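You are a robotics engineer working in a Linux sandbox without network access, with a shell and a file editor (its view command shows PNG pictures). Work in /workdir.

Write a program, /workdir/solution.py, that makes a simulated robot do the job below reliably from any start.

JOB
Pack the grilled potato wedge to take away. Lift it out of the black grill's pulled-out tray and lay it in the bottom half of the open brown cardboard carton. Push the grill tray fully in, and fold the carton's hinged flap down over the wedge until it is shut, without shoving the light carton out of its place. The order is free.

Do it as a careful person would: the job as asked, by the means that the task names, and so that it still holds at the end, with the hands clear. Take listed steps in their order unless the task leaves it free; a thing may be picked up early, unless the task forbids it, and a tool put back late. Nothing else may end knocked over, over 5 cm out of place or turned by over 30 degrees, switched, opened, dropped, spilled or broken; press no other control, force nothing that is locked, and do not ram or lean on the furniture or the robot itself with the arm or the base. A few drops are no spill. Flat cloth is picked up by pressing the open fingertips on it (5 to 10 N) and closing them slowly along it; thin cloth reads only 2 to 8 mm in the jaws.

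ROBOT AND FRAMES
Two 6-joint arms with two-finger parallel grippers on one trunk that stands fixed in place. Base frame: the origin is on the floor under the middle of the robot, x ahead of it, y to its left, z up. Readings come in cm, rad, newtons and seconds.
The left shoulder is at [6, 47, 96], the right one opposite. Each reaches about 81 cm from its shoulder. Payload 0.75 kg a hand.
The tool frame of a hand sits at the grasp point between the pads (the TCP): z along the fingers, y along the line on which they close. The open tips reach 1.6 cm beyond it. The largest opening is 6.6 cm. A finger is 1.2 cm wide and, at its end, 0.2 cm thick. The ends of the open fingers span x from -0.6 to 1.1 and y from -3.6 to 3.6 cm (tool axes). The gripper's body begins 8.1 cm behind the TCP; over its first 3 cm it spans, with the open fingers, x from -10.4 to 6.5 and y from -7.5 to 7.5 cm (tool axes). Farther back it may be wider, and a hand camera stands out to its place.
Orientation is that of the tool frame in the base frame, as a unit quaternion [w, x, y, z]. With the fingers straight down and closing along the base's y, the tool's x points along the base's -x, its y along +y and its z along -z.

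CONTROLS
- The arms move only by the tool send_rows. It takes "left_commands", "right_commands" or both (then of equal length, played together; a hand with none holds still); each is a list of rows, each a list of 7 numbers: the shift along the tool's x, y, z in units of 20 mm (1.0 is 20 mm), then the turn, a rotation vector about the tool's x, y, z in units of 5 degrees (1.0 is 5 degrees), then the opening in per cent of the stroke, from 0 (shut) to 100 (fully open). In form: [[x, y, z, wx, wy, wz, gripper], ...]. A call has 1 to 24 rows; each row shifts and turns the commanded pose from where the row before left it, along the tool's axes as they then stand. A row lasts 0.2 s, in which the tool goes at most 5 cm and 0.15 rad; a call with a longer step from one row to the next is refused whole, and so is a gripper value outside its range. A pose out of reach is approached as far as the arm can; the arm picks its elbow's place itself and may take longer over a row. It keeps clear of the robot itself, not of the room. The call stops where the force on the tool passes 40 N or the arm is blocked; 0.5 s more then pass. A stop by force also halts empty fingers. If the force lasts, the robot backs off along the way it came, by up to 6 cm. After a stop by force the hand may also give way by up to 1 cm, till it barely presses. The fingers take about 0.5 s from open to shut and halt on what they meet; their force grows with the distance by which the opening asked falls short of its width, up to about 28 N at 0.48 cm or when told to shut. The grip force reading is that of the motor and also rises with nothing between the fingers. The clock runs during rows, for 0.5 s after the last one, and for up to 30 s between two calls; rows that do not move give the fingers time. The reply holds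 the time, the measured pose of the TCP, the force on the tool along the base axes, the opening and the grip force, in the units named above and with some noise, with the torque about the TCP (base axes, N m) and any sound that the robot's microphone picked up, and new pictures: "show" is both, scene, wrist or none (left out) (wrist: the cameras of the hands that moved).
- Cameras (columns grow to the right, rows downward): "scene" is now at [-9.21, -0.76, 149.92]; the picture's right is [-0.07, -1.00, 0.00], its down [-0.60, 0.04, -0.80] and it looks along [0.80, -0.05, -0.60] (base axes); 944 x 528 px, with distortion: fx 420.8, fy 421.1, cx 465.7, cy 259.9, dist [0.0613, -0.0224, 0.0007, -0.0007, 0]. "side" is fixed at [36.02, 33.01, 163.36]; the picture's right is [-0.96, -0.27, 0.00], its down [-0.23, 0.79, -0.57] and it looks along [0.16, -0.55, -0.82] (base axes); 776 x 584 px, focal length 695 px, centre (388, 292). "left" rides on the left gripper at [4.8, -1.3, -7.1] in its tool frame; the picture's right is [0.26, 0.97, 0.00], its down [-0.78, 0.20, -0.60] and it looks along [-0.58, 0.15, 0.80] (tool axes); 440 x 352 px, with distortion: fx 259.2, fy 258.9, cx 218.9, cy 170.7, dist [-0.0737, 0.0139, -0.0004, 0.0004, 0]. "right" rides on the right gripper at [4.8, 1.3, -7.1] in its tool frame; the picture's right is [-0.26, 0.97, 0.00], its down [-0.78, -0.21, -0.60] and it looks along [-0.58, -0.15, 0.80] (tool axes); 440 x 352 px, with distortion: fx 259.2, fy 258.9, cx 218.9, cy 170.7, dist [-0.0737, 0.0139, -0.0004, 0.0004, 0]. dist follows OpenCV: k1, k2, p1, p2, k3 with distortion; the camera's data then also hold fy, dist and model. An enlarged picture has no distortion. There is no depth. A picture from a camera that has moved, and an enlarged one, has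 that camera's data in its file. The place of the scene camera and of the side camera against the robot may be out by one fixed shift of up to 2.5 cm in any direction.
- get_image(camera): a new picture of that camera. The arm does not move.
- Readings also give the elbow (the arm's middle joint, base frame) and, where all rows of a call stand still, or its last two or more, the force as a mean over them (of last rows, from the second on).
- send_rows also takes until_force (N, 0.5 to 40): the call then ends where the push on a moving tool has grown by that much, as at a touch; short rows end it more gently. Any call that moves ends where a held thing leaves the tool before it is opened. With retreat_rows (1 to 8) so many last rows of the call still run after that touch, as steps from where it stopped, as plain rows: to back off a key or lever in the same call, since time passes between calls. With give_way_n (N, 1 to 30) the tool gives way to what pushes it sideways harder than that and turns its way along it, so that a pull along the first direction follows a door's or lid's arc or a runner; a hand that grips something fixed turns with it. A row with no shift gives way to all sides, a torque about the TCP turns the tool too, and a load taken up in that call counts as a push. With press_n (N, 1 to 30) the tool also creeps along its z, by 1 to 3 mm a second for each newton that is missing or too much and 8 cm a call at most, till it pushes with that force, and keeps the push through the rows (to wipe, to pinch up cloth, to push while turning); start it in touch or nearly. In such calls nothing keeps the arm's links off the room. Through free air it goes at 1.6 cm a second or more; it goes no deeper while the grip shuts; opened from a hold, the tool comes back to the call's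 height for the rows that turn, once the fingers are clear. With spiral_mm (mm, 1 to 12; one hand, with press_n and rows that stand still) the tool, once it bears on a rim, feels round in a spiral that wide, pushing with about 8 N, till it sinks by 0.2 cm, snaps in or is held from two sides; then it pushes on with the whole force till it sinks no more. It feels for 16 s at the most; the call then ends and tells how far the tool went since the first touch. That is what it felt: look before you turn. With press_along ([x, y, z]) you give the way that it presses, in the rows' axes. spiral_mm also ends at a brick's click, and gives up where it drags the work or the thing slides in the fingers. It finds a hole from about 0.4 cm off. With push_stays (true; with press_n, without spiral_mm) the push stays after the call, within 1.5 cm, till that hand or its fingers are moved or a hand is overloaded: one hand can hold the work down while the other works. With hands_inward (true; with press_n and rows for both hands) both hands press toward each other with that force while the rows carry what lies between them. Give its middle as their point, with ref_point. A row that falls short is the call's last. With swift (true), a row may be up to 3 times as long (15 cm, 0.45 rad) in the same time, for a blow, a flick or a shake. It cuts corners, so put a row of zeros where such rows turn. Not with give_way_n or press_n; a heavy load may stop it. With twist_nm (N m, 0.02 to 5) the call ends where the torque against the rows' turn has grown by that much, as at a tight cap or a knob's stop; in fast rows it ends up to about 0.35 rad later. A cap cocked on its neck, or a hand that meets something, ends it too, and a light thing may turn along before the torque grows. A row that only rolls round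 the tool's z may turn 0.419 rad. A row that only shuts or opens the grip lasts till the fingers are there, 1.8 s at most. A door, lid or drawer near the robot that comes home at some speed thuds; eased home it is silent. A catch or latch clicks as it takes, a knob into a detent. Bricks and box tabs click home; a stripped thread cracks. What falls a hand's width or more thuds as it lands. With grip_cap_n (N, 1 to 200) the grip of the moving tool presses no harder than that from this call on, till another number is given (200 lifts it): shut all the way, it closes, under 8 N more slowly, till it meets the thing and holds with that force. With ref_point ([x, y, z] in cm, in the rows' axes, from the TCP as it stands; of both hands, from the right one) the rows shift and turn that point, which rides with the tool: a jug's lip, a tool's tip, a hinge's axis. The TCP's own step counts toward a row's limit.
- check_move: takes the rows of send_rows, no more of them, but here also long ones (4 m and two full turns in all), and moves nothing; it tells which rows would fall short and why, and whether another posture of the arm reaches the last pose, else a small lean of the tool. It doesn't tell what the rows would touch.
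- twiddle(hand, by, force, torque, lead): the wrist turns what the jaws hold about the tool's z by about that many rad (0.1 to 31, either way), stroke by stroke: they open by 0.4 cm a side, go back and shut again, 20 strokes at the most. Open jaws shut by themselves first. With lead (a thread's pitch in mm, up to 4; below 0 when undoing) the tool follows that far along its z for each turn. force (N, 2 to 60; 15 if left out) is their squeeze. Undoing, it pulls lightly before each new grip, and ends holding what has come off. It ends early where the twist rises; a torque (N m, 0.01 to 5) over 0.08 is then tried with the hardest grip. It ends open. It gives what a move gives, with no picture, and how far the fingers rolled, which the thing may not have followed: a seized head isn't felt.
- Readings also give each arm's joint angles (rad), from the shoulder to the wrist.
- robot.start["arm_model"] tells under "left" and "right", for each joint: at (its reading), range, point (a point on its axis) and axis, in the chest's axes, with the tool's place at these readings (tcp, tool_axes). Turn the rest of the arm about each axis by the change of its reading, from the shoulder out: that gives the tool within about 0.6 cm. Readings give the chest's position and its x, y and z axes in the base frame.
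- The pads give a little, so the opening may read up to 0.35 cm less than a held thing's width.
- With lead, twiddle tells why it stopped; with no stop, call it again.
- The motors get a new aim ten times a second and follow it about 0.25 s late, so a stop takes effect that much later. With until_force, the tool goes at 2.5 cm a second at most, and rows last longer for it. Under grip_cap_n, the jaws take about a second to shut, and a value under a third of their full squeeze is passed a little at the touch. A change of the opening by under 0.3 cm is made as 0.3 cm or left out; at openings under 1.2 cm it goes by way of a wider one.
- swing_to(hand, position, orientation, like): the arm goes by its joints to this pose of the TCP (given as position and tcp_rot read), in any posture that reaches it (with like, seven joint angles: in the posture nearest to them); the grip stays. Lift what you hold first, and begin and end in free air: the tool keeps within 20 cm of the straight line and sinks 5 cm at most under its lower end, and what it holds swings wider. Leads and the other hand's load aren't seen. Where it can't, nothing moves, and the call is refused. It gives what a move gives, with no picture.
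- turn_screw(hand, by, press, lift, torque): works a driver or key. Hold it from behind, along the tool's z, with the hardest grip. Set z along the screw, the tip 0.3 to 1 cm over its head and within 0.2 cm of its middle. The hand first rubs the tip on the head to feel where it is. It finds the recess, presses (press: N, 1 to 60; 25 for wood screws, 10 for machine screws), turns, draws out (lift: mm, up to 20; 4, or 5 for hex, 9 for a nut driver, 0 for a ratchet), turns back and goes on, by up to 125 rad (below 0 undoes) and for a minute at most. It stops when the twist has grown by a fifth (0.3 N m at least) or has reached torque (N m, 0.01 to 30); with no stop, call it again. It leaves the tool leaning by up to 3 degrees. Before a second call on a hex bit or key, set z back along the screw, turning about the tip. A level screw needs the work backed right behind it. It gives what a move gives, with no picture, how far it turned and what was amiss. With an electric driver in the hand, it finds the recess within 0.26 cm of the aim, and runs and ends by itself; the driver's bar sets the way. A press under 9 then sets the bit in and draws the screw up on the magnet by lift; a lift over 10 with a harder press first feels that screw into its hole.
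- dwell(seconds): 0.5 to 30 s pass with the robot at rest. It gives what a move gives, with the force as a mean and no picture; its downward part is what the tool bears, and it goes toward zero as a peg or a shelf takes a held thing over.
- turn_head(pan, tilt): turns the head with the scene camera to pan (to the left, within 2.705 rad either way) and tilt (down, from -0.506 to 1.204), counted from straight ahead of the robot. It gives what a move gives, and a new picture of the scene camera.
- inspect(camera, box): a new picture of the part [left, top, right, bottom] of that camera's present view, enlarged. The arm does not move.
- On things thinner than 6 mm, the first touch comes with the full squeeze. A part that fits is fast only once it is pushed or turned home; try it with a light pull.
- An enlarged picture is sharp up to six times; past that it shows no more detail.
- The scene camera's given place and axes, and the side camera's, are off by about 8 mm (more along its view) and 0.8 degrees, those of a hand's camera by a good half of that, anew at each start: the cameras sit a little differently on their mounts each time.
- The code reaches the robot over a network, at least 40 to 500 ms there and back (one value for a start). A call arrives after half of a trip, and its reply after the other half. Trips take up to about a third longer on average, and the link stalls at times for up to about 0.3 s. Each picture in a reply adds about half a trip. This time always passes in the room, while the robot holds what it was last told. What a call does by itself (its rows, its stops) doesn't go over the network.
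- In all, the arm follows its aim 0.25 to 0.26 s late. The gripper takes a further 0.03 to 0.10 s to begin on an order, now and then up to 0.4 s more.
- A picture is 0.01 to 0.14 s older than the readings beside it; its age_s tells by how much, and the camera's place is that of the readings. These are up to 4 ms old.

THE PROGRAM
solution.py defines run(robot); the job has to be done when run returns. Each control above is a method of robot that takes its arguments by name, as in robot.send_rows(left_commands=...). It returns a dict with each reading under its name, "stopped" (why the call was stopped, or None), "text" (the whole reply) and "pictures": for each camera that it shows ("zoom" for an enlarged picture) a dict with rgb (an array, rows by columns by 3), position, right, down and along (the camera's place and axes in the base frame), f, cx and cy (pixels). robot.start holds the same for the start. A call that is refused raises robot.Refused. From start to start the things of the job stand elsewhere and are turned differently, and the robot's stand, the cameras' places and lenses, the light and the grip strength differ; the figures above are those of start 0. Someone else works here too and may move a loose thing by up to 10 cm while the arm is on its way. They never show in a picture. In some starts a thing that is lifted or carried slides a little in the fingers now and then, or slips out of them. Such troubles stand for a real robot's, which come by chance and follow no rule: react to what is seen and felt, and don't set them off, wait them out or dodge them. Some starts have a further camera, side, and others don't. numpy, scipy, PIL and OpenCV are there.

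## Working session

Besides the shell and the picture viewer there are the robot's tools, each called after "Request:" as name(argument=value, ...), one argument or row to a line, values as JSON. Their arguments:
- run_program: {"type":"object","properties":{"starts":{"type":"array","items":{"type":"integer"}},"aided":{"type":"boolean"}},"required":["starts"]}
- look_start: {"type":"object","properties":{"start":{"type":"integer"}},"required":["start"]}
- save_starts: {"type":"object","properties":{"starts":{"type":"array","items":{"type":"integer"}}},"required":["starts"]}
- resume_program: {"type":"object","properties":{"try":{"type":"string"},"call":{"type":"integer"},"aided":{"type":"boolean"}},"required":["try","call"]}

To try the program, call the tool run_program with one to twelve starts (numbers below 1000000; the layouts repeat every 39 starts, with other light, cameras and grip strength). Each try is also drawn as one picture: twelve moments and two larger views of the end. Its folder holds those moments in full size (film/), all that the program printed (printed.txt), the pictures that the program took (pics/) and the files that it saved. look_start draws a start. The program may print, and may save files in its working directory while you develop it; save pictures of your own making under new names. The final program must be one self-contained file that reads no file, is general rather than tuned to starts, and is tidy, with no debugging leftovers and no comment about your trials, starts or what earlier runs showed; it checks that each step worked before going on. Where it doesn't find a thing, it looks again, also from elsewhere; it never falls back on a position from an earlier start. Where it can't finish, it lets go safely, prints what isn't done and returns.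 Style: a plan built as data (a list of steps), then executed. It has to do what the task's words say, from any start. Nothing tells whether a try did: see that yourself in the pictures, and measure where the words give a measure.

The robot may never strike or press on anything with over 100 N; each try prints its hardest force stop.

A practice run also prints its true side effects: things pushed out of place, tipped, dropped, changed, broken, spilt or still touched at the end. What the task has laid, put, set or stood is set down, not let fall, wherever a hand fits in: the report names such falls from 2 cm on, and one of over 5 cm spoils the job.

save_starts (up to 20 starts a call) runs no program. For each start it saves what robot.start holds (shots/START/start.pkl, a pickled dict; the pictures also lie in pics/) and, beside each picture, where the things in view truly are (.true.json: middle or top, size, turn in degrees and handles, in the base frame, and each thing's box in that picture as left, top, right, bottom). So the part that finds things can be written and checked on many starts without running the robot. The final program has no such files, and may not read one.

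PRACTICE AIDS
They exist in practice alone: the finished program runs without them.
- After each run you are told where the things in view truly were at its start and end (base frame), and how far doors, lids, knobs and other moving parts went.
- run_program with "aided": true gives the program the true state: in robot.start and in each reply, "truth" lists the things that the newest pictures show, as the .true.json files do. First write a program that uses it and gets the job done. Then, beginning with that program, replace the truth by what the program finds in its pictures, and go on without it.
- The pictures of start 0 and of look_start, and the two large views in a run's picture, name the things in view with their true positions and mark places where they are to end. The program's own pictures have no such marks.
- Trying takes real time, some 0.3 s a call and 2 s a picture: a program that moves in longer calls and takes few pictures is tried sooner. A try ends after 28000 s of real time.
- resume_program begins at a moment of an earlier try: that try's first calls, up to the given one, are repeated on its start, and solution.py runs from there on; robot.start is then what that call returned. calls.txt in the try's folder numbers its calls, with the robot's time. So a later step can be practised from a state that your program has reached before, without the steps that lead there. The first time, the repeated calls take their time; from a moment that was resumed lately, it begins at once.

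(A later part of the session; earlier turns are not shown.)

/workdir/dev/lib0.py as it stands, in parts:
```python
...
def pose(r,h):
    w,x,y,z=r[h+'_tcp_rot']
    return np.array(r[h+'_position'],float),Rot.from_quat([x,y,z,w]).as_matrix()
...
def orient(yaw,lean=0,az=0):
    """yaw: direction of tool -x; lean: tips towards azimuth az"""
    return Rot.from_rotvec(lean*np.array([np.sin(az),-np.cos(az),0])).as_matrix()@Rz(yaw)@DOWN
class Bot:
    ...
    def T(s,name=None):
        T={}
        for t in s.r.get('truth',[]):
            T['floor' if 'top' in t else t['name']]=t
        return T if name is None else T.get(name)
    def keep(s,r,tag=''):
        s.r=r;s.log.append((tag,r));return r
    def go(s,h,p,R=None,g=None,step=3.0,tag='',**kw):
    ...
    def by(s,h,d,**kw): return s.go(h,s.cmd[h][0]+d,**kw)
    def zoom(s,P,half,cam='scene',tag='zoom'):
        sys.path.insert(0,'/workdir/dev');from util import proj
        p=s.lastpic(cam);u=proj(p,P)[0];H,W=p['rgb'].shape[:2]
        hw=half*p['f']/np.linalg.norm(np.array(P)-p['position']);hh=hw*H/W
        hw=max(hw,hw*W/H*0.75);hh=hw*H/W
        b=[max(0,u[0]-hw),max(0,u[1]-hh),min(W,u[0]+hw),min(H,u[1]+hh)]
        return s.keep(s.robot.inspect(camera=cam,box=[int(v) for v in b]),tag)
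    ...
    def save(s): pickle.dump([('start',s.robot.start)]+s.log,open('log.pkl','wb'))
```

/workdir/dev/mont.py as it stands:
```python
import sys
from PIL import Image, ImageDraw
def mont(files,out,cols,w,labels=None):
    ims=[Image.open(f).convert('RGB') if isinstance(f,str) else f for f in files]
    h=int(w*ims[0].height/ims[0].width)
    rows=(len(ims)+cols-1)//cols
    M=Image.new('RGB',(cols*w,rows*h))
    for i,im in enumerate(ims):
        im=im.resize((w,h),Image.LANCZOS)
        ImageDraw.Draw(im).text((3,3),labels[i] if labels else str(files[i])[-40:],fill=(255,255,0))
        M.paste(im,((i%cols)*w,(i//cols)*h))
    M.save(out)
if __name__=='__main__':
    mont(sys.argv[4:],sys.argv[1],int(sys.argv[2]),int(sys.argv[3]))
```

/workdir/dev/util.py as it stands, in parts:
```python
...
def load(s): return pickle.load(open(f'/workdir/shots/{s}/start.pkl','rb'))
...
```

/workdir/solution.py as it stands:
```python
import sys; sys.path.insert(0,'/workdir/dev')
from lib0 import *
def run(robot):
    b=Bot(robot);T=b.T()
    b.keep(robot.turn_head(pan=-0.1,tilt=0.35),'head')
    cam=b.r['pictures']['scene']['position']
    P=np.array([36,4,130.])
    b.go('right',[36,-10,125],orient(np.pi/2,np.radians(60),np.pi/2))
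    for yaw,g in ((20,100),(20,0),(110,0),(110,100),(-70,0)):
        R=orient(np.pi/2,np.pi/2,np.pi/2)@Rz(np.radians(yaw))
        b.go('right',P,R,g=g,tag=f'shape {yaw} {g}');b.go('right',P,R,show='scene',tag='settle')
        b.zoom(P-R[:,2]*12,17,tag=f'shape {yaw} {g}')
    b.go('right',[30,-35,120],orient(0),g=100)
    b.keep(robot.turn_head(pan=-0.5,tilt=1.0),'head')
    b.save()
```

```bash
cd /workdir; cat runs/004_start5/solution.py; python3 - <<'E'
import pickle,sys
sys.path.insert(0,'dev')
from mont import mont
from PIL import Image
ims=[];lab=[]
for s in (5,12,13):
    L=pickle.load(open(f'runs/004_start{s}/log.pkl','rb'))
    print([(t,list(r.get('pictures',{}))) for t,r in L if r.get('pictures')][:16])
    for t,r in L:
        if t=='grill': ims.append(Image.fromarray(r['pictures']['zoom']['rgb']));lab.append(f'{s} {t}')
    sc=[r for t,r in L if 'scene' in r.get('pictures',{})]
    ims.append(Image.fromarray(sc[-1]['pictures']['scene']['rgb']));lab.append('scene')
mont(ims,'dev/m1.png',2,944,lab)
E
```

```text
import sys; sys.path.insert(0,'/workdir/dev')
from lib0 import *
def run(robot):
    b=Bot(robot);T=b.T()
    box=np.array(T['floor']['top'])
    b.go('left',[25,40,115],orient(0))
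    b.keep(robot.turn_head(pan=-0.25,tilt=0.35),'head')
    cam=b.r['pictures']['scene']['position']
    P=np.array([42,-14,135.])
    d=P-cam;az=np.arctan2(d[1],d[0]);el=np.arctan2(-d[2],np.hypot(d[0],d[1]))
    P=np.array([36,-14,122.]);d=P+[0,0,8]-cam;az=np.arctan2(d[1],d[0]);el=np.arctan2(-d[2],np.hypot(d[0],d[1]))
    for yaw,g in ((0,100),(0,0),(-90,0),(90,0),(-90,100)):
        R=orient(az+np.radians(yaw),-el,az)
        b.go('right',P,R,g=g,tag=f'shape {yaw} {g}');b.go('right',P,R,show='scene',tag='settle')
        b.zoom(P-R[:,2]*9,15,tag=f'shape {yaw} {g}')
    b.go('right',[30,-35,112],orient(0),g=100)
    b.keep(robot.turn_head(pan=-0.2,tilt=0.9),'head')
    b.zoom(box+[0,3,5],16,tag='carton')
    b.zoom(np.array([45,-34,85.]),28,tag='grill')
    for h,S in(('right',np.array([6,-47,96.])),('left',np.array([6,47,96.]))):
        d=box-S;az=np.arctan2(d[1],d[0])
        for yaw,lean,laz,dist in ((0,0,0,20),(0,-15,0,22),(0,20,0,20),(45,0,0,20),(90,0,0,20),(-45,0,0,20),(-90,0,0,20),(0,20,90,20),(0,20,-90,20),(135,25,0,20),(170,35,0,20),(0,0,0,16),(0,0,0,28)):
            R=orient(az+np.radians(yaw),np.radians(lean),az+np.radians(laz))
            view=R@np.array([-0.42,-0.15 if h=='right' else 0.15,0.9])
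            p=box+[0,0,5]-view*dist
            p[2]=max(p[2],103)
            W=p-20*R[:,2]
            if np.linalg.norm(W-S)>59.5: p=p-(W-S)*[1,1,0]/np.linalg.norm((W-S)[:2])*(np.linalg.norm(W-S)-59.5)*1.2
            b.go(h,p,R,tag=f'view {yaw} {lean} {laz} {dist}');b.go(h,p,R,show='wrist',tag='view')
        b.go(h,[p[0],p[1],112],orient(az));b.go(h,[30,S[1]*0.8,112],orient(0))
    b.save()
[('start', ['scene', 'right', 'left', 'side']), ('head', ['scene']), ('settle', ['scene']), ('shape 0 100', ['zoom']), ('settle', ['scene']), ('shape 0 0', ['zoom']), ('settle', ['scene']), ('shape -90 0', ['zoom']), ('settle', ['scene']), ('shape 90 0', ['zoom']), ('settle', ['scene']), ('shape -90 100', ['zoom']), ('head', ['scene']), ('carton', ['zoom']), ('grill', ['zoom']), ('view', ['right'])]
[('start', ['scene', 'right', 'left', 'side']), ('head', ['scene']), ('settle', ['scene']), ('shape 0 100', ['zoom']), ('settle', ['scene']), ('shape 0 0', ['zoom']), ('settle', ['scene']), ('shape -90 0', ['zoom']), ('settle', ['scene']), ('shape 90 0', ['zoom']), ('settle', ['scene']), ('shape -90 100', ['zoom']), ('head', ['scene']), ('carton', ['zoom']), ('grill', ['zoom']), ('view', ['right'])]
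[('start', ['scene', 'right', 'left', 'side']), ('head', ['scene']), ('settle', ['scene']), ('shape 0 100', ['zoom']), ('settle', ['scene']), ('shape 0 0', ['zoom']), ('settle', ['scene']), ('shape -90 0', ['zoom']), ('settle', ['scene']), ('shape 90 0', ['zoom']), ('settle', ['scene']), ('shape -90 100', ['zoom']), ('head', ['scene']), ('carton', ['zoom']), ('grill', ['zoom']), ('view', ['right'])]
```

View /workdir/dev/m1.png

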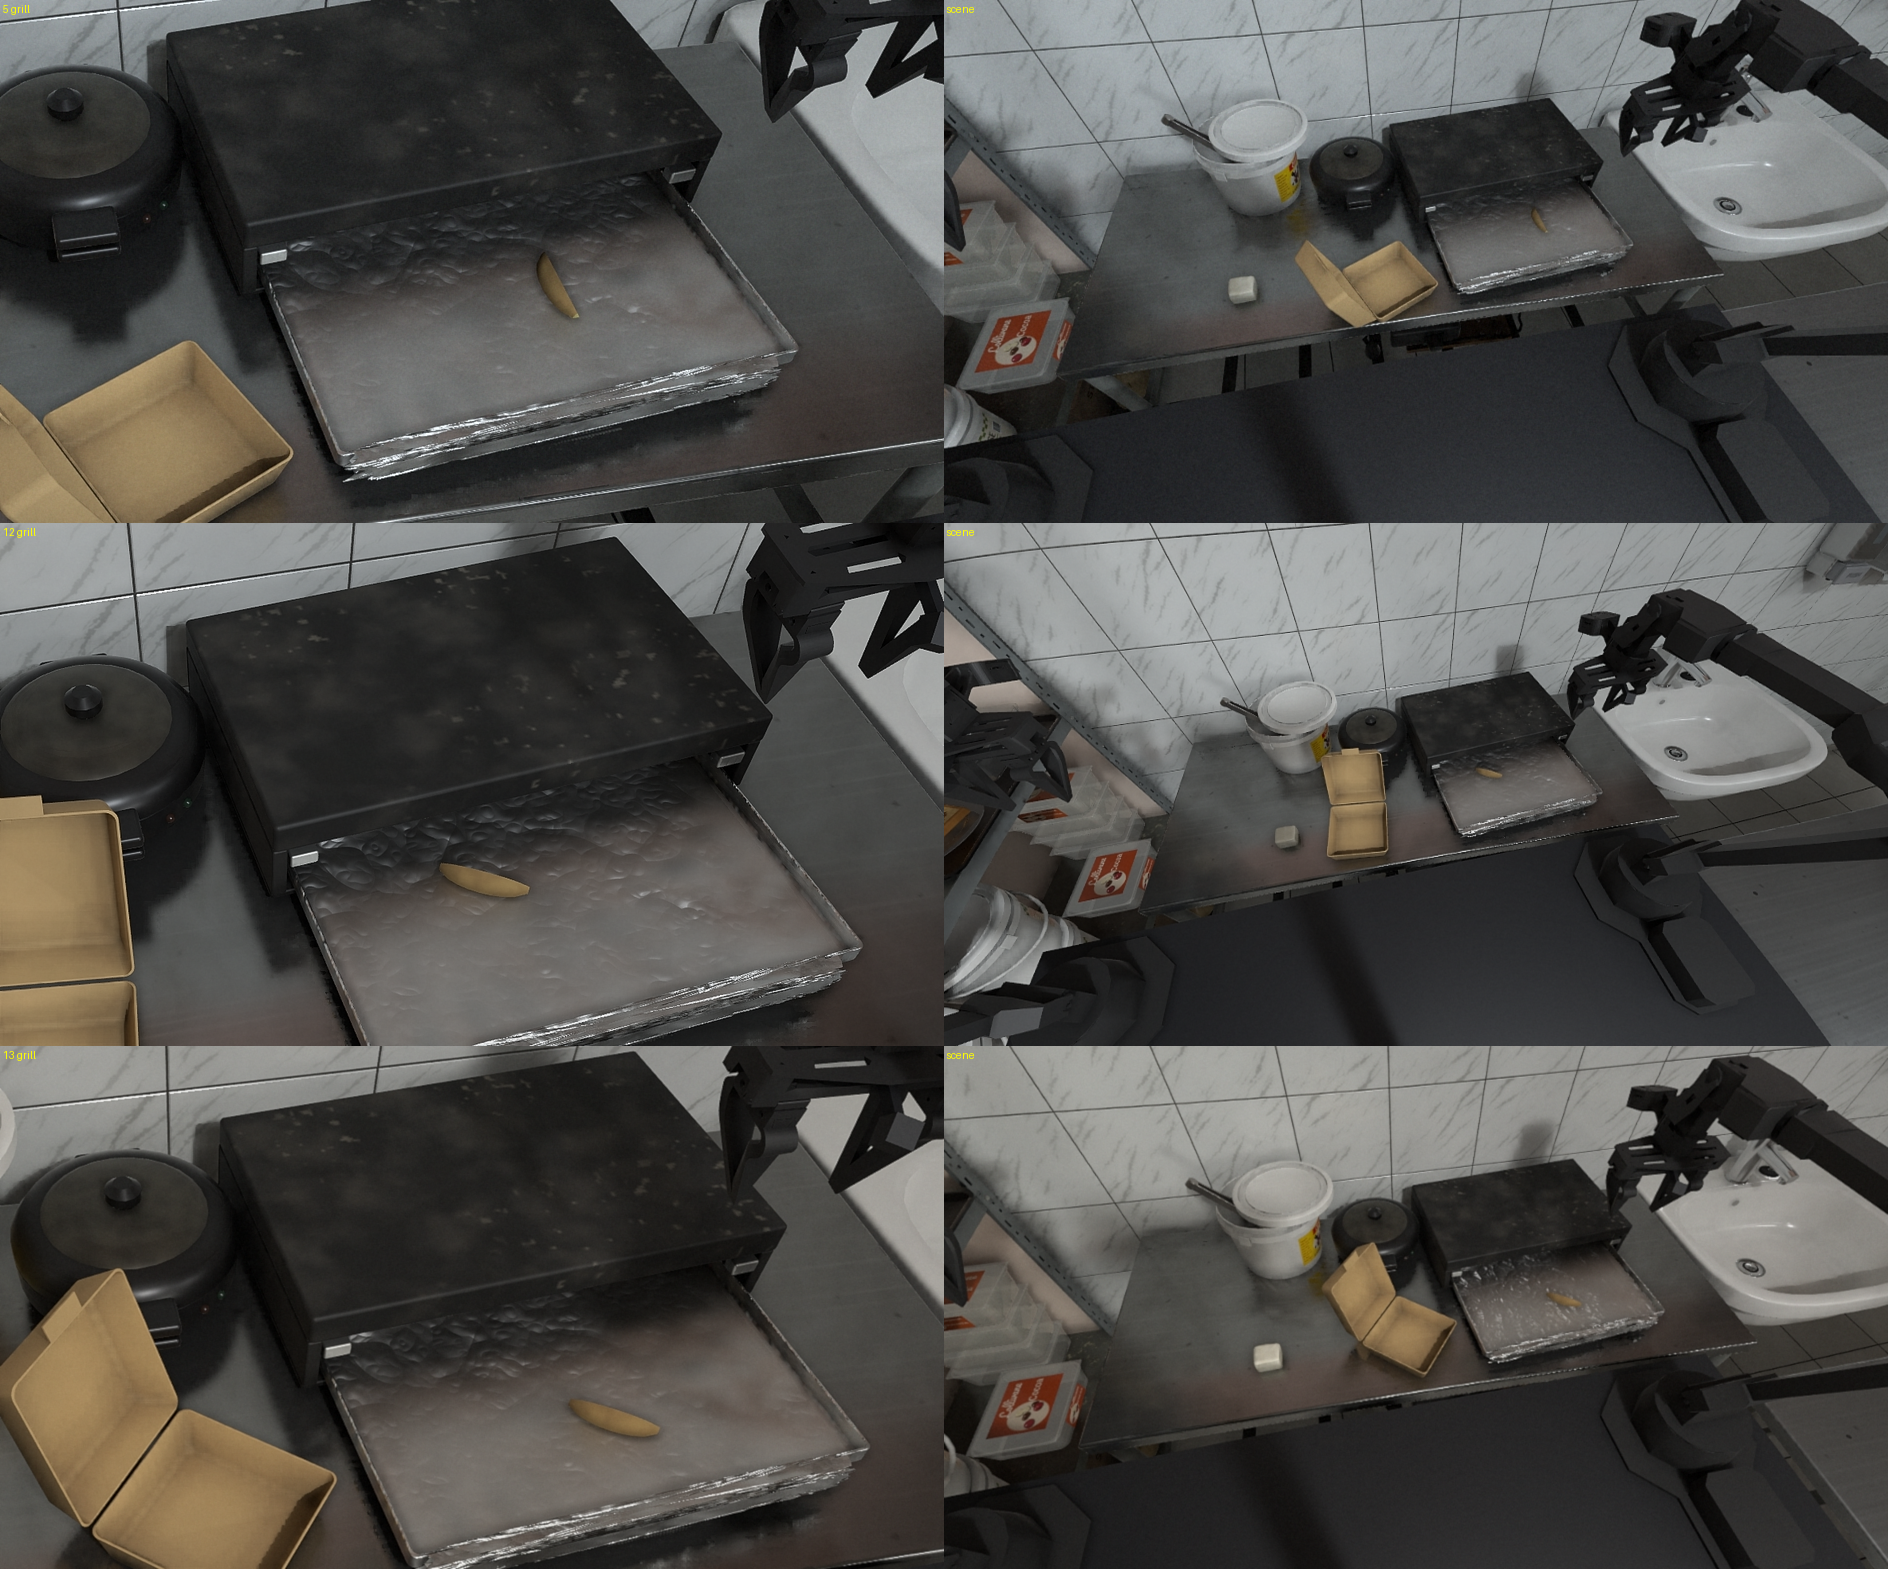

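```bash
cd /workdir; cat > dev/kin.py <<'E'
import numpy as np
from scipy.spatial.transform import Rotation
X,Y,Z=np.eye(3)
DOWN=np.diag([-1.,1.,-1.])
UPPER_ARM,FOREARM,HAND=30.59,30.0,19.97
def turn(v):
    v=np.asarray(v,float)
    return Rotation.from_rotvec(v.reshape(-1,3)).as_matrix().reshape(v.shape+(3,))
def about(axis,a): return turn(np.asarray(a,float)[...,None]*axis)
def wrap(a): return (a+np.pi)%(2*np.pi)-np.pi
def frames(P):
    P=np.asarray(P,float)
    lean=np.stack([P[...,5],-P[...,4],0*P[...,4]],-1)
    return turn(lean)@about(Z,P[...,3])@DOWN
def to_pose(p,R):
    z=R[:,2];s=np.hypot(z[0],z[1]);lean=z[:2]*np.arctan2(s,-z[2])/max(s,1e-9)
    back=-(turn([lean[1],-lean[0],0]).T@R)[:,0]
    return np.r_[p,np.arctan2(back[1],back[0]),lean]
LEVEL=np.array([[0,0,1.],[0,1,0],[-1,0,0]])
def joints(S,p,R):
    w=p-HAND*R[...,2]-S
    waist=np.arctan2(w[...,1],w[...,0]);d=np.linalg.norm(w,axis=-1);dd=np.minimum(d,UPPER_ARM+FOREARM-1e-6)
    tilt=np.arccos(w[...,2]/d)
    upper=tilt-np.arccos((UPPER_ARM**2+dd**2-FOREARM**2)/(2*UPPER_ARM*dd))
    bend=np.arccos((dd**2-UPPER_ARM**2-FOREARM**2)/(2*UPPER_ARM*FOREARM))
    F=about(Z,waist)@about(Y,upper+bend)
    M=np.swapaxes(F,-1,-2)@R
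    roll=np.arctan2(M[...,1,2],M[...,0,2]);pitch=np.arccos(np.clip(M[...,2,2],-1,1));spin=np.arctan2(M[...,2,1],-M[...,2,0])
    return np.stack([waist,upper,bend,roll,pitch,spin],-1),d
def forward(S,q):
    A=about(Z,q[...,0])@about(Y,q[...,1]);F=A@about(Y,q[...,2])
    R=F@about(Z,q[...,3])@about(Y,q[...,4])@about(Z,q[...,5])
    return S+UPPER_ARM*A[...,2]+FOREARM*F[...,2]+HAND*R[...,2],R
E
python3 - <<'E'
import sys,pickle;sys.path.insert(0,'dev')
from kin import *
from lib0 import pose
L=pickle.load(open('runs/004_start5/log.pkl','rb'))
for t,r in L[::9]:
    for h,s in(('right',-1),('left',1)):
        if h+'_position' not in r:continue
        S=np.array([6,47*s,96.]);p,R=pose(r,h);q,d=joints(S,p,R);p2,R2=forward(S,q)
        print(h,q,np.array(r[h+'_joint angles']),np.abs(p2-p).max().round(4),np.abs(R2-R).max().round(5),np.abs(frames(to_pose(p,R))-R).max().round(5))
print(L[3][1]['text'])
E
```

```text
right [ 0.46  0.05  1.28 -0.    1.83  0.46] [ 0.46 -0.15  0.    1.47  0.    1.83  0.46] 0.0 0.0 0.0
left [ 0.    0.16  1.17 -0.    1.83  0.  ] [-0.   -0.04  0.    1.36  0.    1.83 -0.  ] 0.0 0.0 0.0
right [0.59 0.44 0.67 0.2  2.2  2.37] [0.59 0.24 0.   0.87 0.2  2.19 2.37] 0.0 0.0 0.0
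left [-0.36 -0.26  1.52  0.    1.89 -0.35] [ 0.36 -0.46  0.    1.72 -0.    1.89  0.35] 0.0 0.0 0.0
right [0.59 0.44 0.67 0.2  2.19 2.37] [0.59 0.24 0.   0.87 0.2  2.19 2.37] 0.0 0.0 0.0
left [-0.36 -0.27  1.52  0.    1.89 -0.35] [ 0.36 -0.46  0.    1.72 -0.    1.89  0.35] 0.0 0.0 0.0
right [ 0.97  0.33  1.4  -0.24  1.55 -0.07] [ 0.97  0.14  0.    1.59 -0.24  1.56 -0.07] 0.0 0.0 0.0
left [-0.36 -0.27  1.52  0.    1.89 -0.35] [ 0.36 -0.47  0.    1.72 -0.    1.89  0.35] 0.0 0.0 0.0
right [ 1.08  0.41  1.42 -0.25  1.22  1.63] [ 1.08  0.21  0.    1.62 -0.25  1.22  1.63] 0.0 0.0 0.0
left [-0.36 -0.27  1.52  0.    1.89 -0.35] [ 0.36 -0.47  0.    1.72 -0.    1.89  0.35] 0.0 0.0 0.0
right [ 0.52  0.08  1.83  0.16  0.67 -3.07] [ 0.53 -0.12  0.    2.02  0.16  0.67 -3.07] 0.0 0.0 0.0
left [-0.36 -0.27  1.52  0.01  1.89 -0.35] [ 0.36 -0.47  0.    1.72 -0.    1.89  0.35] 0.0 0.0 0.0
right [-0.01 -0.24  1.76  0.07  1.72  0.41] [-0.01 -0.43  0.    1.95  0.07  1.72  0.41] 0.0 0.0 0.0
left [-1.15  0.86  0.48  0.01  1.81 -0.07] [ 1.15  0.67  0.    0.67 -0.01  1.82  0.07] 0.0 0.0 0.0
right [-0.01 -0.24  1.76  0.07  1.72  0.41] [-0.01 -0.44  0.    1.96  0.07  1.72  0.41] 0.0 0.0 0.0
left [-1.02  0.88  0.44  0.02  1.83  0.85] [ 1.02  0.69  0.    0.64 -0.01  1.84 -0.85] 0.0 0.0 0.0
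right [-0.01 -0.25  1.76  0.07  1.72  0.41] [-0.01 -0.44  0.    1.96  0.07  1.72  0.41] 0.0 0.0 0.0
left [-1.16  0.82  0.56  0.05  1.34 -2.43] [ 1.17  0.63  0.    0.75 -0.05  1.34  2.43] 0.0 0.0 0.0
right [-0.01 -0.25  1.76  0.07  1.72  0.41] [-0.01 -0.44  0.    1.96  0.07  1.72  0.41] 0.0 0.0 0.0
left [-0.38 -0.11  1.5   0.01  1.76 -0.38] [ 0.38 -0.3   0.    1.7  -0.01  1.76  0.38] 0.0 0.0 0.0
clock: 4.6
left_position: [25.31, 39.91, 114.91]
left_tcp_rot: [0.001, 0.001, 1.0, 0.001]
left_ft_force: [8.9, -1.2, 7.0]
left_torque: [-0.17, -0.21, -0.08]
left_width: 6.6
left_grip_force: 0.0
left_joint angles: [0.354, -0.459, 0.0, 1.712, -0.003, 1.888, 0.351]
left_elbow: [-1.37, 49.81, 125.5]
right_position: [34.63, -24.16, 117.56]
right_tcp_rot: [-0.11, 0.058, 0.992, 0.012]
right_ft_force: [-16.0, -10.8, -16.0]
right_torque: [0.13, -0.33, -0.06]
right_width: 6.6
right_grip_force: 0.2
right_joint angles: [0.59, 0.237, 0.0, 0.876, 0.188, 2.183, 0.801]
right_elbow: [16.69, -39.91, 123.81]
right hand out of reach, approached as far as the arm can: row 4 (row 4: joint 5 at its end (1 is at the shoulder); short by 0.4 cm and 0.017 rad)
right joints allow a turn about the tool's z of: [2.094, -3.84]
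chest position: [-0.0, -0.01, 95.99]
chest axes: [[1.0, 0.0, 0.0], [0.0, 1.0, 0.0], [0.0, 0.0, 1.0]]
head pan, tilt: [-0.25, 0.351]
```

```bash
cd /workdir; cat > solution.py <<'E'
import sys; sys.path.insert(0,'/workdir/dev')
from lib0 import *
import lib0,io,contextlib
def run(robot):
  with contextlib.redirect_stdout(io.StringIO()):
    b=Bot(robot)
    b.go('left',[27,42,112],orient(0))
    b.go('right',[27,-52,112],orient(0))
    b.keep(robot.turn_head(pan=-0.2,tilt=0.9),'head')
    T=b.T();box=np.array(T['floor']['top']);tray=np.array(T['grill tray']['centre'])
    b.zoom(box+[0,0,5],19,tag='carton')
    b.zoom(tray+[10,0,4],32,tag='grill')
    lag=[]
    if robot.start['truth'] and int(os.getcwd().split('start')[-1])<4:
        rng=np.random.default_rng(1)
        for h,s in(('right',-1),('left',1)):
            for c in ([30,s*35,104],[48,s*25,104],[48,s*2,104]):
                c=np.array(c,float);az=np.arctan2(c[1]-47*s,c[0]-6);far=np.hypot(c[1]-47*s,c[0]-6)>58
                R=orient(az,0.4 if far else 0,az)
                b.go(h,c,R);lag.append((h,b.cmd[h],b.r))
                for d in [-Z,-Z,Z,Z,Z,Z,Z,-Z,-Z,-Z,-Z,-Z]+[np.array([np.cos(a),np.sin(a),0]) for a in az+np.pi/2*np.array([0,0,2,2,2,2,0,0,1,1,3,3])]:
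                    b.by(h,d*1.0);lag.append((h,b.cmd[h],b.r))
            b.go(h,[27,s*45,112],orient(0))
    pickle.dump(lag,open('lag.pkl','wb'))
    b.save()
E
```

```text
(no output)
```

Request:
run_program(
  starts=[0,1,2,3,4,5,6,7,8,9],
  aided=true,
)

```text
start 0: the program ran to its end; ended at 182 s after 157 calls; force stops 0; side effects: none; picture: runs/006_start0/film.png
truly, at the start (base frame, cm): potato wedge middle [56.2, -23.2, 82.7], turned 135.0 degrees; burger box top [49.1, 3.9, 80.2], turned -72.0 degrees; grill tray middle [50.2, -35.2, 82.2], slid to 17.0 (shut 0.0, open 19.0); burger box lid middle [59.8, 7.5, 89.0], turned to 110.2 degrees (shut 0.0, open 165.0); burger box middle [49.1, 3.9, 81.8], turned -72.0 degrees; white cheese piece middle [48.0, 20.0, 81.5], turned -90.0 degrees
truly, at the end (base frame, cm): potato wedge middle [56.2, -23.2, 82.7], turned 135.0 degrees; burger box top [49.1, 3.9, 80.2], turned -72.0 degrees; grill tray middle [50.2, -35.2, 82.2], slid to 17.0 (shut 0.0, open 19.0); burger box lid middle [59.8, 7.5, 89.0], turned to 110.2 degrees (shut 0.0, open 165.0); white cheese piece middle [48.0, 20.0, 81.5], turned -90.0 degrees
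truly, parts that move: grill tray slides from 0 (shut) to 190 (open) mm: 170 at the start, 170 to 170 on the way, 170 at the end; burger box lid turns from 0 (shut) to 165 (open) degrees: 110.2 at the start, 110.2 to 110.2 on the way, 110.2 at the end; waffle iron lid turns from 0 (shut) to 84 (open) degrees: -0 at the start, -0 to -0 on the way, -0 at the end; olive tongs arm turns from 0 (shut) to 7 (open) degrees: -0 at the start, -0 to -0 on the way, -0 at the end

start 1: the program ran to its end; ended at 159 s after 157 calls; force stops 0; side effects: none; picture: runs/006_start1/film.png
truly, at the start (base frame, cm): potato wedge middle [48.8, -32.1, 82.7], turned 112.0 degrees; burger box top [44.3, -1.5, 80.2], turned 87.0 degrees; grill tray middle [45.2, -35.2, 82.2], slid to 17.0 (shut 0.0, open 19.0); burger box lid middle [33.0, -0.9, 89.0], turned to 110.2 degrees (shut 0.0, open 165.0); mince toast middle [48.0, 77.0, 97.8], turned -20.0 degrees; glass plate middle [48.0, 77.0, 96.7], turned -90.0 degrees; baking tray middle [58.5, 77.5, 96.2], turned 0.0 degrees; party grill middle [66.5, -34.0, 84.6], turned -86.0 degrees; white cheese piece middle [43.0, 20.0, 81.5], turned -90.0 degrees; tongs middle [67.2, 77.9, 97.5], turned -20.0 degrees; food box middle [67.8, 78.5, 98.9], turned 0.0 degrees; burger box middle [44.3, -1.5, 81.8], turned 87.0 degrees
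truly, at the end (base frame, cm): potato wedge middle [48.8, -32.1, 82.7], turned 112.0 degrees; burger box top [44.3, -1.5, 80.2], turned 87.0 degrees; grill tray middle [45.2, -35.2, 82.2], slid to 17.0 (shut 0.0, open 19.0); burger box lid middle [33.0, -0.9, 89.0], turned to 110.2 degrees (shut 0.0, open 165.0); mince toast middle [48.0, 77.0, 97.8], turned -20.0 degrees; glass plate middle [48.0, 77.0, 96.7], turned -90.0 degrees; white cheese piece middle [43.0, 20.0, 81.5], turned -90.0 degrees
truly, parts that move: grill tray slides from 0 (shut) to 190 (open) mm: 170 at the start, 170 to 170 on the way, 170 at the end; burger box lid turns from 0 (shut) to 165 (open) degrees: 110.2 at the start, 110.2 to 110.2 on the way, 110.2 at the end; waffle iron lid turns from 0 (shut) to 84 (open) degrees: -0 at the start, -0 to -0 on the way, -0 at the end; olive tongs arm turns from 0 (shut) to 7 (open) degrees: -0 at the start, -0 to -0 on the way, -0 at the end

start 2: the program ran to its end; ended at 154 s after 157 calls; force stops 0; side effects: none; picture: runs/006_start2/film.png
truly, at the start (base frame, cm): potato wedge middle [41.9, -36.8, 82.7], turned -65.0 degrees; burger box top [41.5, 3.3, 80.2], turned 89.0 degrees; grill tray middle [40.2, -35.2, 82.2], slid to 17.0 (shut 0.0, open 19.0); burger box lid middle [30.2, 3.6, 89.0], turned to 110.2 degrees (shut 0.0, open 165.0); burger box middle [41.5, 3.3, 81.8], turned 89.0 degrees; party grill middle [61.5, -34.0, 84.6], turned -86.0 degrees; white cheese piece middle [38.0, 20.0, 81.5], turned -90.0 degrees; waffle iron lid middle [63.2, -3.5, 86.5], turned to -0.0 degrees (shut 0.0, open 84.0); pail lid middle [65.8, 13.4, 95.9], turned -90.0 degrees; waffle iron middle [62.8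, -3.5, 83.0], turned -90.0 degrees; olive tongs arm middle [64.7, 18.5, 88.8], turned to -0.0 degrees (shut 0.0, open 7.0)
truly, at the end (base frame, cm): potato wedge middle [41.9, -36.8, 82.7], turned -65.0 degrees; burger box top [41.5, 3.3, 80.2], turned 89.0 degrees; grill tray middle [40.2, -35.2, 82.2], slid to 17.0 (shut 0.0, open 19.0); burger box lid middle [30.2, 3.6, 89.0], turned to 110.2 degrees (shut 0.0, open 165.0); white cheese piece middle [38.0, 20.0, 81.5], turned -90.0 degrees; party grill middle [61.5, -34.0, 84.6], turned -86.0 degrees; baking tray middle [53.5, 77.5, 96.2], turned 0.0 degrees
truly, parts that move: grill tray slides from 0 (shut) to 190 (open) mm: 170 at the start, 170 to 170 on the way, 170 at the end; burger box lid turns from 0 (shut) to 165 (open) degrees: 110.2 at the start, 110.2 to 110.2 on the way, 110.2 at the end; waffle iron lid turns from 0 (shut) to 84 (open) degrees: -0 at the start, -0 to -0 on the way, -0 at the end; olive tongs arm turns from 0 (shut) to 7 (open) degrees: -0 at the start, -0 to -0 on the way, -0 at the end

start 3: the program ran to its end; ended at 168 s after 157 calls; force stops 0; side effects: none; picture: runs/006_start3/film.png
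truly, at the start (base frame, cm): potato wedge middle [35.9, -35.5, 82.7], turned 27.0 degrees; burger box top [31.7, 5.8, 80.2], turned 14.0 degrees; grill tray middle [35.2, -35.2, 82.2], slid to 17.0 (shut 0.0, open 19.0); burger box lid middle [29.1, 16.8, 89.0], turned to 110.2 degrees (shut 0.0, open 165.0); burger box middle [31.7, 5.8, 81.8], turned 14.0 degrees; party grill middle [56.5, -34.0, 84.6], turned -86.0 degrees; pail lid middle [60.8, 13.4, 95.9], turned -90.0 degrees; waffle iron lid middle [58.2, -3.5, 86.5], turned to -0.0 degrees (shut 0.0, open 84.0); olive tongs arm middle [59.7, 18.5, 88.8], turned to -0.0 degrees (shut 0.0, open 7.0); waffle iron middle [57.8, -3.5, 83.0], turned -90.0 degrees; olive tongs middle [61.6, 20.4, 90.7], turned -85.0 degrees; olives pail middle [61.0, 16.8, 87.5], turned -28.0 degrees
truly, at the end (base frame, cm): potato wedge middle [35.9, -35.5, 82.7], turned 27.0 degrees; burger box top [31.7, 5.8, 80.2], turned 14.0 degrees; grill tray middle [35.2, -35.2, 82.2], slid to 17.0 (shut 0.0, open 19.0); burger box lid middle [29.1, 16.8, 89.0], turned to 110.2 degrees (shut 0.0, open 165.0); glass plate middle [38.0, 77.0, 96.7], turned -90.0 degrees; party grill middle [56.5, -34.0, 84.6], turned -86.0 degrees; baking tray middle [48.5, 77.5, 96.2], turned 0.0 degrees
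truly, parts that move: grill tray slides from 0 (shut) to 190 (open) mm: 170 at the start, 170 to 170 on the way, 170 at the end; burger box lid turns from 0 (shut) to 165 (open) degrees: 110.2 at the start, 110.2 to 110.2 on the way, 110.2 at the end; waffle iron lid turns from 0 (shut) to 84 (open) degrees: -0 at the start, -0 to -0 on the way, -0 at the end; olive tongs arm turns from 0 (shut) to 7 (open) degrees: -0 at the start, -0 to -0 on the way, -0 at the end

start 4: the program ran to its end; ended at 7 s after 5 calls; force stops 0; side effects: none; picture: runs/006_start4/film.png
truly, at the start (base frame, cm): potato wedge middle [39.0, -41.0, 82.7], turned -26.0 degrees; burger box top [36.3, -3.4, 80.2], turned 122.0 degrees; grill tray middle [35.2, -40.2, 82.2], slid to 17.0 (shut 0.0, open 19.0); burger box lid middle [26.8, -9.4, 89.0], turned to 110.2 degrees (shut 0.0, open 165.0); baking tray middle [48.5, 72.5, 96.2], turned 0.0 degrees; tongs middle [57.2, 72.9, 97.5], turned -20.0 degrees; food box middle [57.8, 73.5, 98.9], turned 0.0 degrees; tongs arm middle [59.2, 74.5, 97.4], turned to -0.0 degrees (shut 0.0, open 15.0); white cheese piece middle [33.0, 15.0, 81.5], turned -90.0 degrees; pail handle middle [27.4, 71.5, 75.2], turned to -0.0 degrees (shut 0.0, open 234.0); olive tongs middle [61.6, 15.4, 90.7], turned -85.0 degrees; pail lid middle [25.0, 78.0, 81.7], turned 80.0 degrees; olive tongs arm middle [59.7, 13.5, 88.8], turned to -0.0 degrees (shut 0.0, open 7.0); pail lid middle [60.8, 8.4, 95.9], turned -90.0 degrees; olives pail middle [61.0, 11.8, 87.5], turned -28.0 degrees
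truly, at the end (base frame, cm): potato wedge middle [39.0, -41.0, 82.7], turned -26.0 degrees; burger box top [36.3, -3.4, 80.2], turned 122.0 degrees; grill tray middle [35.2, -40.2, 82.2], slid to 17.0 (shut 0.0, open 19.0); burger box lid middle [26.8, -9.4, 89.0], turned to 110.2 degrees (shut 0.0, open 165.0); mince toast middle [38.0, 72.0, 97.8], turned -20.0 degrees; glass plate middle [38.0, 72.0, 96.7], turned -90.0 degrees; white cheese piece middle [33.0, 15.0, 81.5], turned -90.0 degrees; baking tray middle [48.5, 72.5, 96.2], turned 0.0 degrees; party grill middle [56.5, -39.0, 84.6], turned -86.0 degrees
truly, parts that move: grill tray slides from 0 (shut) to 190 (open) mm: 170 at the start, 170 to 170 on the way, 170 at the end; burger box lid turns from 0 (shut) to 165 (open) degrees: 110.2 at the start, 110.2 to 110.2 on the way, 110.2 at the end; tongs arm turns from 0 (shut) to 15 (open) degrees: -0 at the start, -0 to -0 on the way, -0 at the end; pail handle turns from 0 (shut) to 234 (open) degrees: -0 at the start, -0 to -0 on the way, -0 at the end; olive tongs arm turns from 0 (shut) to 7 (open) degrees: -0 at the start, -0 to -0 on the way, -0 at the end

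start 5: the program ran to its end; ended at 5 s after 5 calls; force stops 0; side effects: none; picture: runs/006_start5/film.png
truly, at the start (base frame, cm): potato wedge middle [43.3, -39.1, 82.7], turned 0.0 degrees; burger box top [33.9, -6.5, 80.2], turned 24.0 degrees; grill tray middle [40.2, -35.2, 82.2], slid to 17.0 (shut 0.0, open 19.0); burger box lid middle [29.3, 3.8, 89.0], turned to 110.2 degrees (shut 0.0, open 165.0); mince toast middle [43.0, 77.0, 97.8], turned -20.0 degrees; glass plate middle [43.0, 77.0, 96.7], turned -90.0 degrees; baking tray middle [53.5, 77.5, 96.2], turned 0.0 degrees; party grill middle [61.5, -34.0, 84.6], turned -86.0 degrees; tongs middle [62.1, 77.9, 97.5], turned -20.0 degrees; white cheese piece middle [38.0, 20.0, 81.5], turned -90.0 degrees; food box middle [62.8, 78.5, 98.9], turned 0.0 degrees; burger box middle [33.9, -6.5, 81.8], turned 24.0 degrees; olive tongs middle [66.6, 20.4, 90.7], turned -85.0 degrees; tongs arm middle [64.1, 79.6, 97.4], turned to -0.0 degrees (shut 0.0, open 15.0)
truly, at the end (base frame, cm): potato wedge middle [43.3, -39.1, 82.7], turned 0.0 degrees; burger box top [33.9, -6.5, 80.2], turned 24.0 degrees; grill tray middle [40.2, -35.2, 82.2], slid to 17.0 (shut 0.0, open 19.0); burger box lid middle [29.3, 3.8, 89.0], turned to 110.2 degrees (shut 0.0, open 165.0); white cheese piece middle [38.0, 20.0, 81.5], turned -90.0 degrees; mince toast middle [43.0, 77.0, 97.8], turned -20.0 degrees; glass plate middle [43.0, 77.0, 96.7], turned -90.0 degrees; pizza pan middle [11.0, 79.5, 96.3], turned -50.0 degrees
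truly, parts that move: grill tray slides from 0 (shut) to 190 (open) mm: 170 at the start, 170 to 170 on the way, 170 at the end; burger box lid turns from 0 (shut) to 165 (open) degrees: 110.2 at the start, 110.2 to 110.2 on the way, 110.2 at the end; tongs arm turns from 0 (shut) to 15 (open) degrees: -0 at the start, -0 to -0 on the way, -0 at the end

start 6: the program ran to its end; ended at 4 s after 5 calls; force stops 0; side effects: none; picture: runs/006_start6/film.png
truly, at the start (base frame, cm): potato wedge middle [38.4, -37.8, 82.7], turned -61.0 degrees; burger box top [34.0, -3.9, 80.2], turned -179.0 degrees; grill tray middle [40.2, -35.2, 82.2], slid to 17.0 (shut 0.0, open 19.0); burger box lid middle [34.2, -15.2, 89.0], turned to 110.2 degrees (shut 0.0, open 165.0); mince toast middle [43.0, 77.0, 97.8], turned -20.0 degrees; glass plate middle [43.0, 77.0, 96.7], turned -90.0 degrees; party grill middle [61.5, -34.0, 84.6], turned -86.0 degrees; baking tray middle [53.5, 77.5, 96.2], turned 0.0 degrees; white cheese piece middle [38.0, 20.0, 81.5], turned -90.0 degrees
truly, at the end (base frame, cm): potato wedge middle [38.4, -37.8, 82.7], turned -61.0 degrees; burger box top [34.0, -3.9, 80.2], turned -179.0 degrees; grill tray middle [40.2, -35.2, 82.2], slid to 17.0 (shut 0.0, open 19.0); burger box lid middle [34.2, -15.2, 89.0], turned to 110.2 degrees (shut 0.0, open 165.0); white cheese piece middle [38.0, 20.0, 81.5], turned -90.0 degrees; mince toast middle [43.0, 77.0, 97.8], turned -20.0 degrees; glass plate middle [43.0, 77.0, 96.7], turned -90.0 degrees; pizza pan middle [11.0, 79.5, 96.3], turned -50.0 degrees
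truly, parts that move: grill tray slides from 0 (shut) to 190 (open) mm: 170 at the start, 170 to 170 on the way, 170 at the end; burger box lid turns from 0 (shut) to 165 (open) degrees: 110.2 at the start, 110.2 to 110.2 on the way, 110.2 at the end

start 7: the program ran to its end; ended at 5 s after 5 calls; force stops 0; side effects: none; picture: runs/006_start7/film.png
truly, at the start (base frame, cm): potato wedge middle [35.8, -20.8, 82.7], turned -135.0 degrees; burger box top [30.4, -6.2, 80.2], turned 19.0 degrees; grill tray middle [35.2, -35.2, 82.2], slid to 17.0 (shut 0.0, open 19.0); burger box lid middle [26.7, 4.4, 89.0], turned to 110.2 degrees (shut 0.0, open 165.0); mince toast middle [38.0, 77.0, 97.8], turned -20.0 degrees; glass plate middle [38.0, 77.0, 96.7], turned -90.0 degrees; baking tray middle [48.5, 77.5, 96.2], turned 0.0 degrees; party grill middle [56.5, -34.0, 84.6], turned -86.0 degrees; tongs middle [57.1, 77.9, 97.5], turned -20.0 degrees; food box middle [57.8, 78.5, 98.9], turned 0.0 degrees; burger box middle [30.4, -6.2, 81.8], turned 19.0 degrees; olive tongs middle [61.6, 20.4, 90.7], turned -85.0 degrees; tongs arm middle [59.1, 79.6, 97.4], turned to -0.0 degrees (shut 0.0, open 15.0); white cheese piece middle [33.0, 20.0, 81.5], turned -90.0 degrees; olive tongs arm middle [59.7, 18.5, 88.8], turned to -0.0 degrees (shut 0.0, open 7.0); pail lid middle [60.8, 13.4, 95.9], turned -90.0 degrees
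truly, at the end (base frame, cm): potato wedge middle [35.8, -20.8, 82.7], turned -135.0 degrees; burger box top [30.4, -6.2, 80.2], turned 19.0 degrees; grill tray middle [35.2, -35.2, 82.2], slid to 17.0 (shut 0.0, open 19.0); burger box lid middle [26.7, 4.4, 89.0], turned to 110.2 degrees (shut 0.0, open 165.0); white cheese piece middle [33.0, 20.0, 81.5], turned -90.0 degrees; mince toast middle [38.0, 77.0, 97.8], turned -20.0 degrees; glass plate middle [38.0, 77.0, 96.7], turned -90.0 degrees; party grill middle [56.5, -34.0, 84.6], turned -86.0 degrees; grill switch middle [62.0, -54.7, 84.5], turned to -26.0 degrees (shut -26.0, open 26.0); baking tray middle [48.5, 77.5, 96.2], turned 0.0 degrees
truly, parts that move: grill tray slides from 0 (shut) to 190 (open) mm: 170 at the start, 170 to 170 on the way, 170 at the end; burger box lid turns from 0 (shut) to 165 (open) degrees: 110.2 at the start, 110.2 to 110.2 on the way, 110.2 at the end; tongs arm turns from 0 (shut) to 15 (open) degrees: -0 at the start, -0 to -0 on the way, -0 at the end; olive tongs arm turns from 0 (shut) to 7 (open) degrees: -0 at the start, -0 to -0 on the way, -0 at the end; grill switch turns from -26 (shut) to 26 (open) degrees: -26 at the start, -26 to -26 on the way, -26 at the end

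start 8: the program ran to its end; ended at 6 s after 5 calls; force stops 0; side effects: none; picture: runs/006_start8/film.png
truly, at the start (base frame, cm): potato wedge middle [44.5, -28.0, 82.7], turned -23.0 degrees; burger box top [36.1, -2.8, 80.2], turned -6.0 degrees; grill tray middle [40.2, -35.2, 82.2], slid to 17.0 (shut 0.0, open 19.0); burger box lid middle [37.3, 8.4, 89.0], turned to 110.2 degrees (shut 0.0, open 165.0); mince toast middle [43.0, 77.0, 97.8], turned -20.0 degrees; glass plate middle [43.0, 77.0, 96.7], turned -90.0 degrees; baking tray middle [53.5, 77.5, 96.2], turned 0.0 degrees; white cheese piece middle [38.0, 20.0, 81.5], turned -90.0 degrees; tongs middle [62.1, 77.9, 97.5], turned -20.0 degrees; olive tongs middle [66.6, 20.4, 90.7], turned -85.0 degrees; food box middle [62.8, 78.5, 98.9], turned 0.0 degrees; olive tongs arm middle [64.7, 18.5, 88.8], turned to -0.0 degrees (shut 0.0, open 7.0); tongs arm middle [64.1, 79.6, 97.4], turned to -0.0 degrees (shut 0.0, open 15.0); pail handle middle [32.4, 76.5, 75.2], turned to -0.0 degrees (shut 0.0, open 234.0); pail lid middle [30.0, 83.0, 81.7], turned 80.0 degrees; pail lid middle [65.8, 13.4, 95.9], turned -90.0 degrees
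truly, at the end (base frame, cm): potato wedge middle [44.5, -28.0, 82.7], turned -23.0 degrees; burger box top [36.1, -2.8, 80.2], turned -6.0 degrees; grill tray middle [40.2, -35.2, 82.2], slid to 17.0 (shut 0.0, open 19.0); burger box lid middle [37.3, 8.4, 89.0], turned to 110.2 degrees (shut 0.0, open 165.0); white cheese piece middle [38.0, 20.0, 81.5], turned -90.0 degrees; mince toast middle [43.0, 77.0, 97.8], turned -20.0 degrees; glass plate middle [43.0, 77.0, 96.7], turned -90.0 degrees
truly, parts that move: grill tray slides from 0 (shut) to 190 (open) mm: 170 at the start, 170 to 170 on the way, 170 at the end; burger box lid turns from 0 (shut) to 165 (open) degrees: 110.2 at the start, 110.2 to 110.2 on the way, 110.2 at the end; olive tongs arm turns from 0 (shut) to 7 (open) degrees: -0 at the start, -0 to -0 on the way, -0 at the end; tongs arm turns from 0 (shut) to 15 (open) degrees: -0 at the start, -0 to -0 on the way, -0 at the end; pail handle turns from 0 (shut) to 234 (open) degrees: -0 at the start, -0 to -0 on the way, -0 at the end

start 9: the program ran to its end; ended at 9 s after 5 calls; force stops 0; side effects: none; picture: runs/006_start9/film.png
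truly, at the start (base frame, cm): potato wedge middle [43.3, -26.5, 82.7], turned 167.0 degrees; burger box top [35.4, 6.9, 80.2], turned 145.0 degrees; grill tray middle [35.2, -35.2, 82.2], slid to 17.0 (shut 0.0, open 19.0); burger box lid middle [29.0, -2.4, 89.0], turned to 110.2 degrees (shut 0.0, open 165.0); burger box middle [35.4, 6.9, 81.8], turned 145.0 degrees; party grill middle [56.5, -34.0, 84.6], turned -86.0 degrees; white cheese piece middle [33.0, 20.0, 81.5], turned -90.0 degrees; pail lid middle [60.8, 13.4, 95.9], turned -90.0 degrees; waffle iron lid middle [58.2, -3.5, 86.5], turned to -0.0 degrees (shut 0.0, open 84.0); olive tongs arm middle [59.7, 18.5, 88.8], turned to -0.0 degrees (shut 0.0, open 7.0); olive tongs middle [61.6, 20.4, 90.7], turned -85.0 degrees; waffle iron middle [57.8, -3.5, 83.0], turned -90.0 degrees; olives pail middle [61.0, 16.8, 87.5], turned -28.0 degrees
truly, at the end (base frame, cm): potato wedge middle [43.3, -26.5, 82.7], turned 167.0 degrees; burger box top [35.4, 6.9, 80.2], turned 145.0 degrees; grill tray middle [35.2, -35.2, 82.2], slid to 17.0 (shut 0.0, open 19.0); burger box lid middle [29.0, -2.4, 89.0], turned to 110.2 degrees (shut 0.0, open 165.0); white cheese piece middle [33.0, 20.0, 81.5], turned -90.0 degrees; party grill middle [56.5, -34.0, 84.6], turned -86.0 degrees; grill switch middle [61.9, -54.7, 84.5], turned to -26.0 degrees (shut -26.0, open 26.0); baking tray middle [48.5, 77.5, 96.2], turned 0.0 degrees
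truly, parts that move: grill tray slides from 0 (shut) to 190 (open) mm: 170 at the start, 170 to 170 on the way, 170 at the end; burger box lid turns from 0 (shut) to 165 (open) degrees: 110.2 at the start, 110.2 to 110.2 on the way, 110.2 at the end; waffle iron lid turns from 0 (shut) to 84 (open) degrees: -0 at the start, -0 to -0 on the way, -0 at the end; olive tongs arm turns from 0 (shut) to 7 (open) degrees: -0 at the start, -0 to -0 on the way, -0 at the end; grill switch turns from -26 (shut) to 26 (open) degrees: -26 at the start, -26 to -26 on the way, -26 at the end
```

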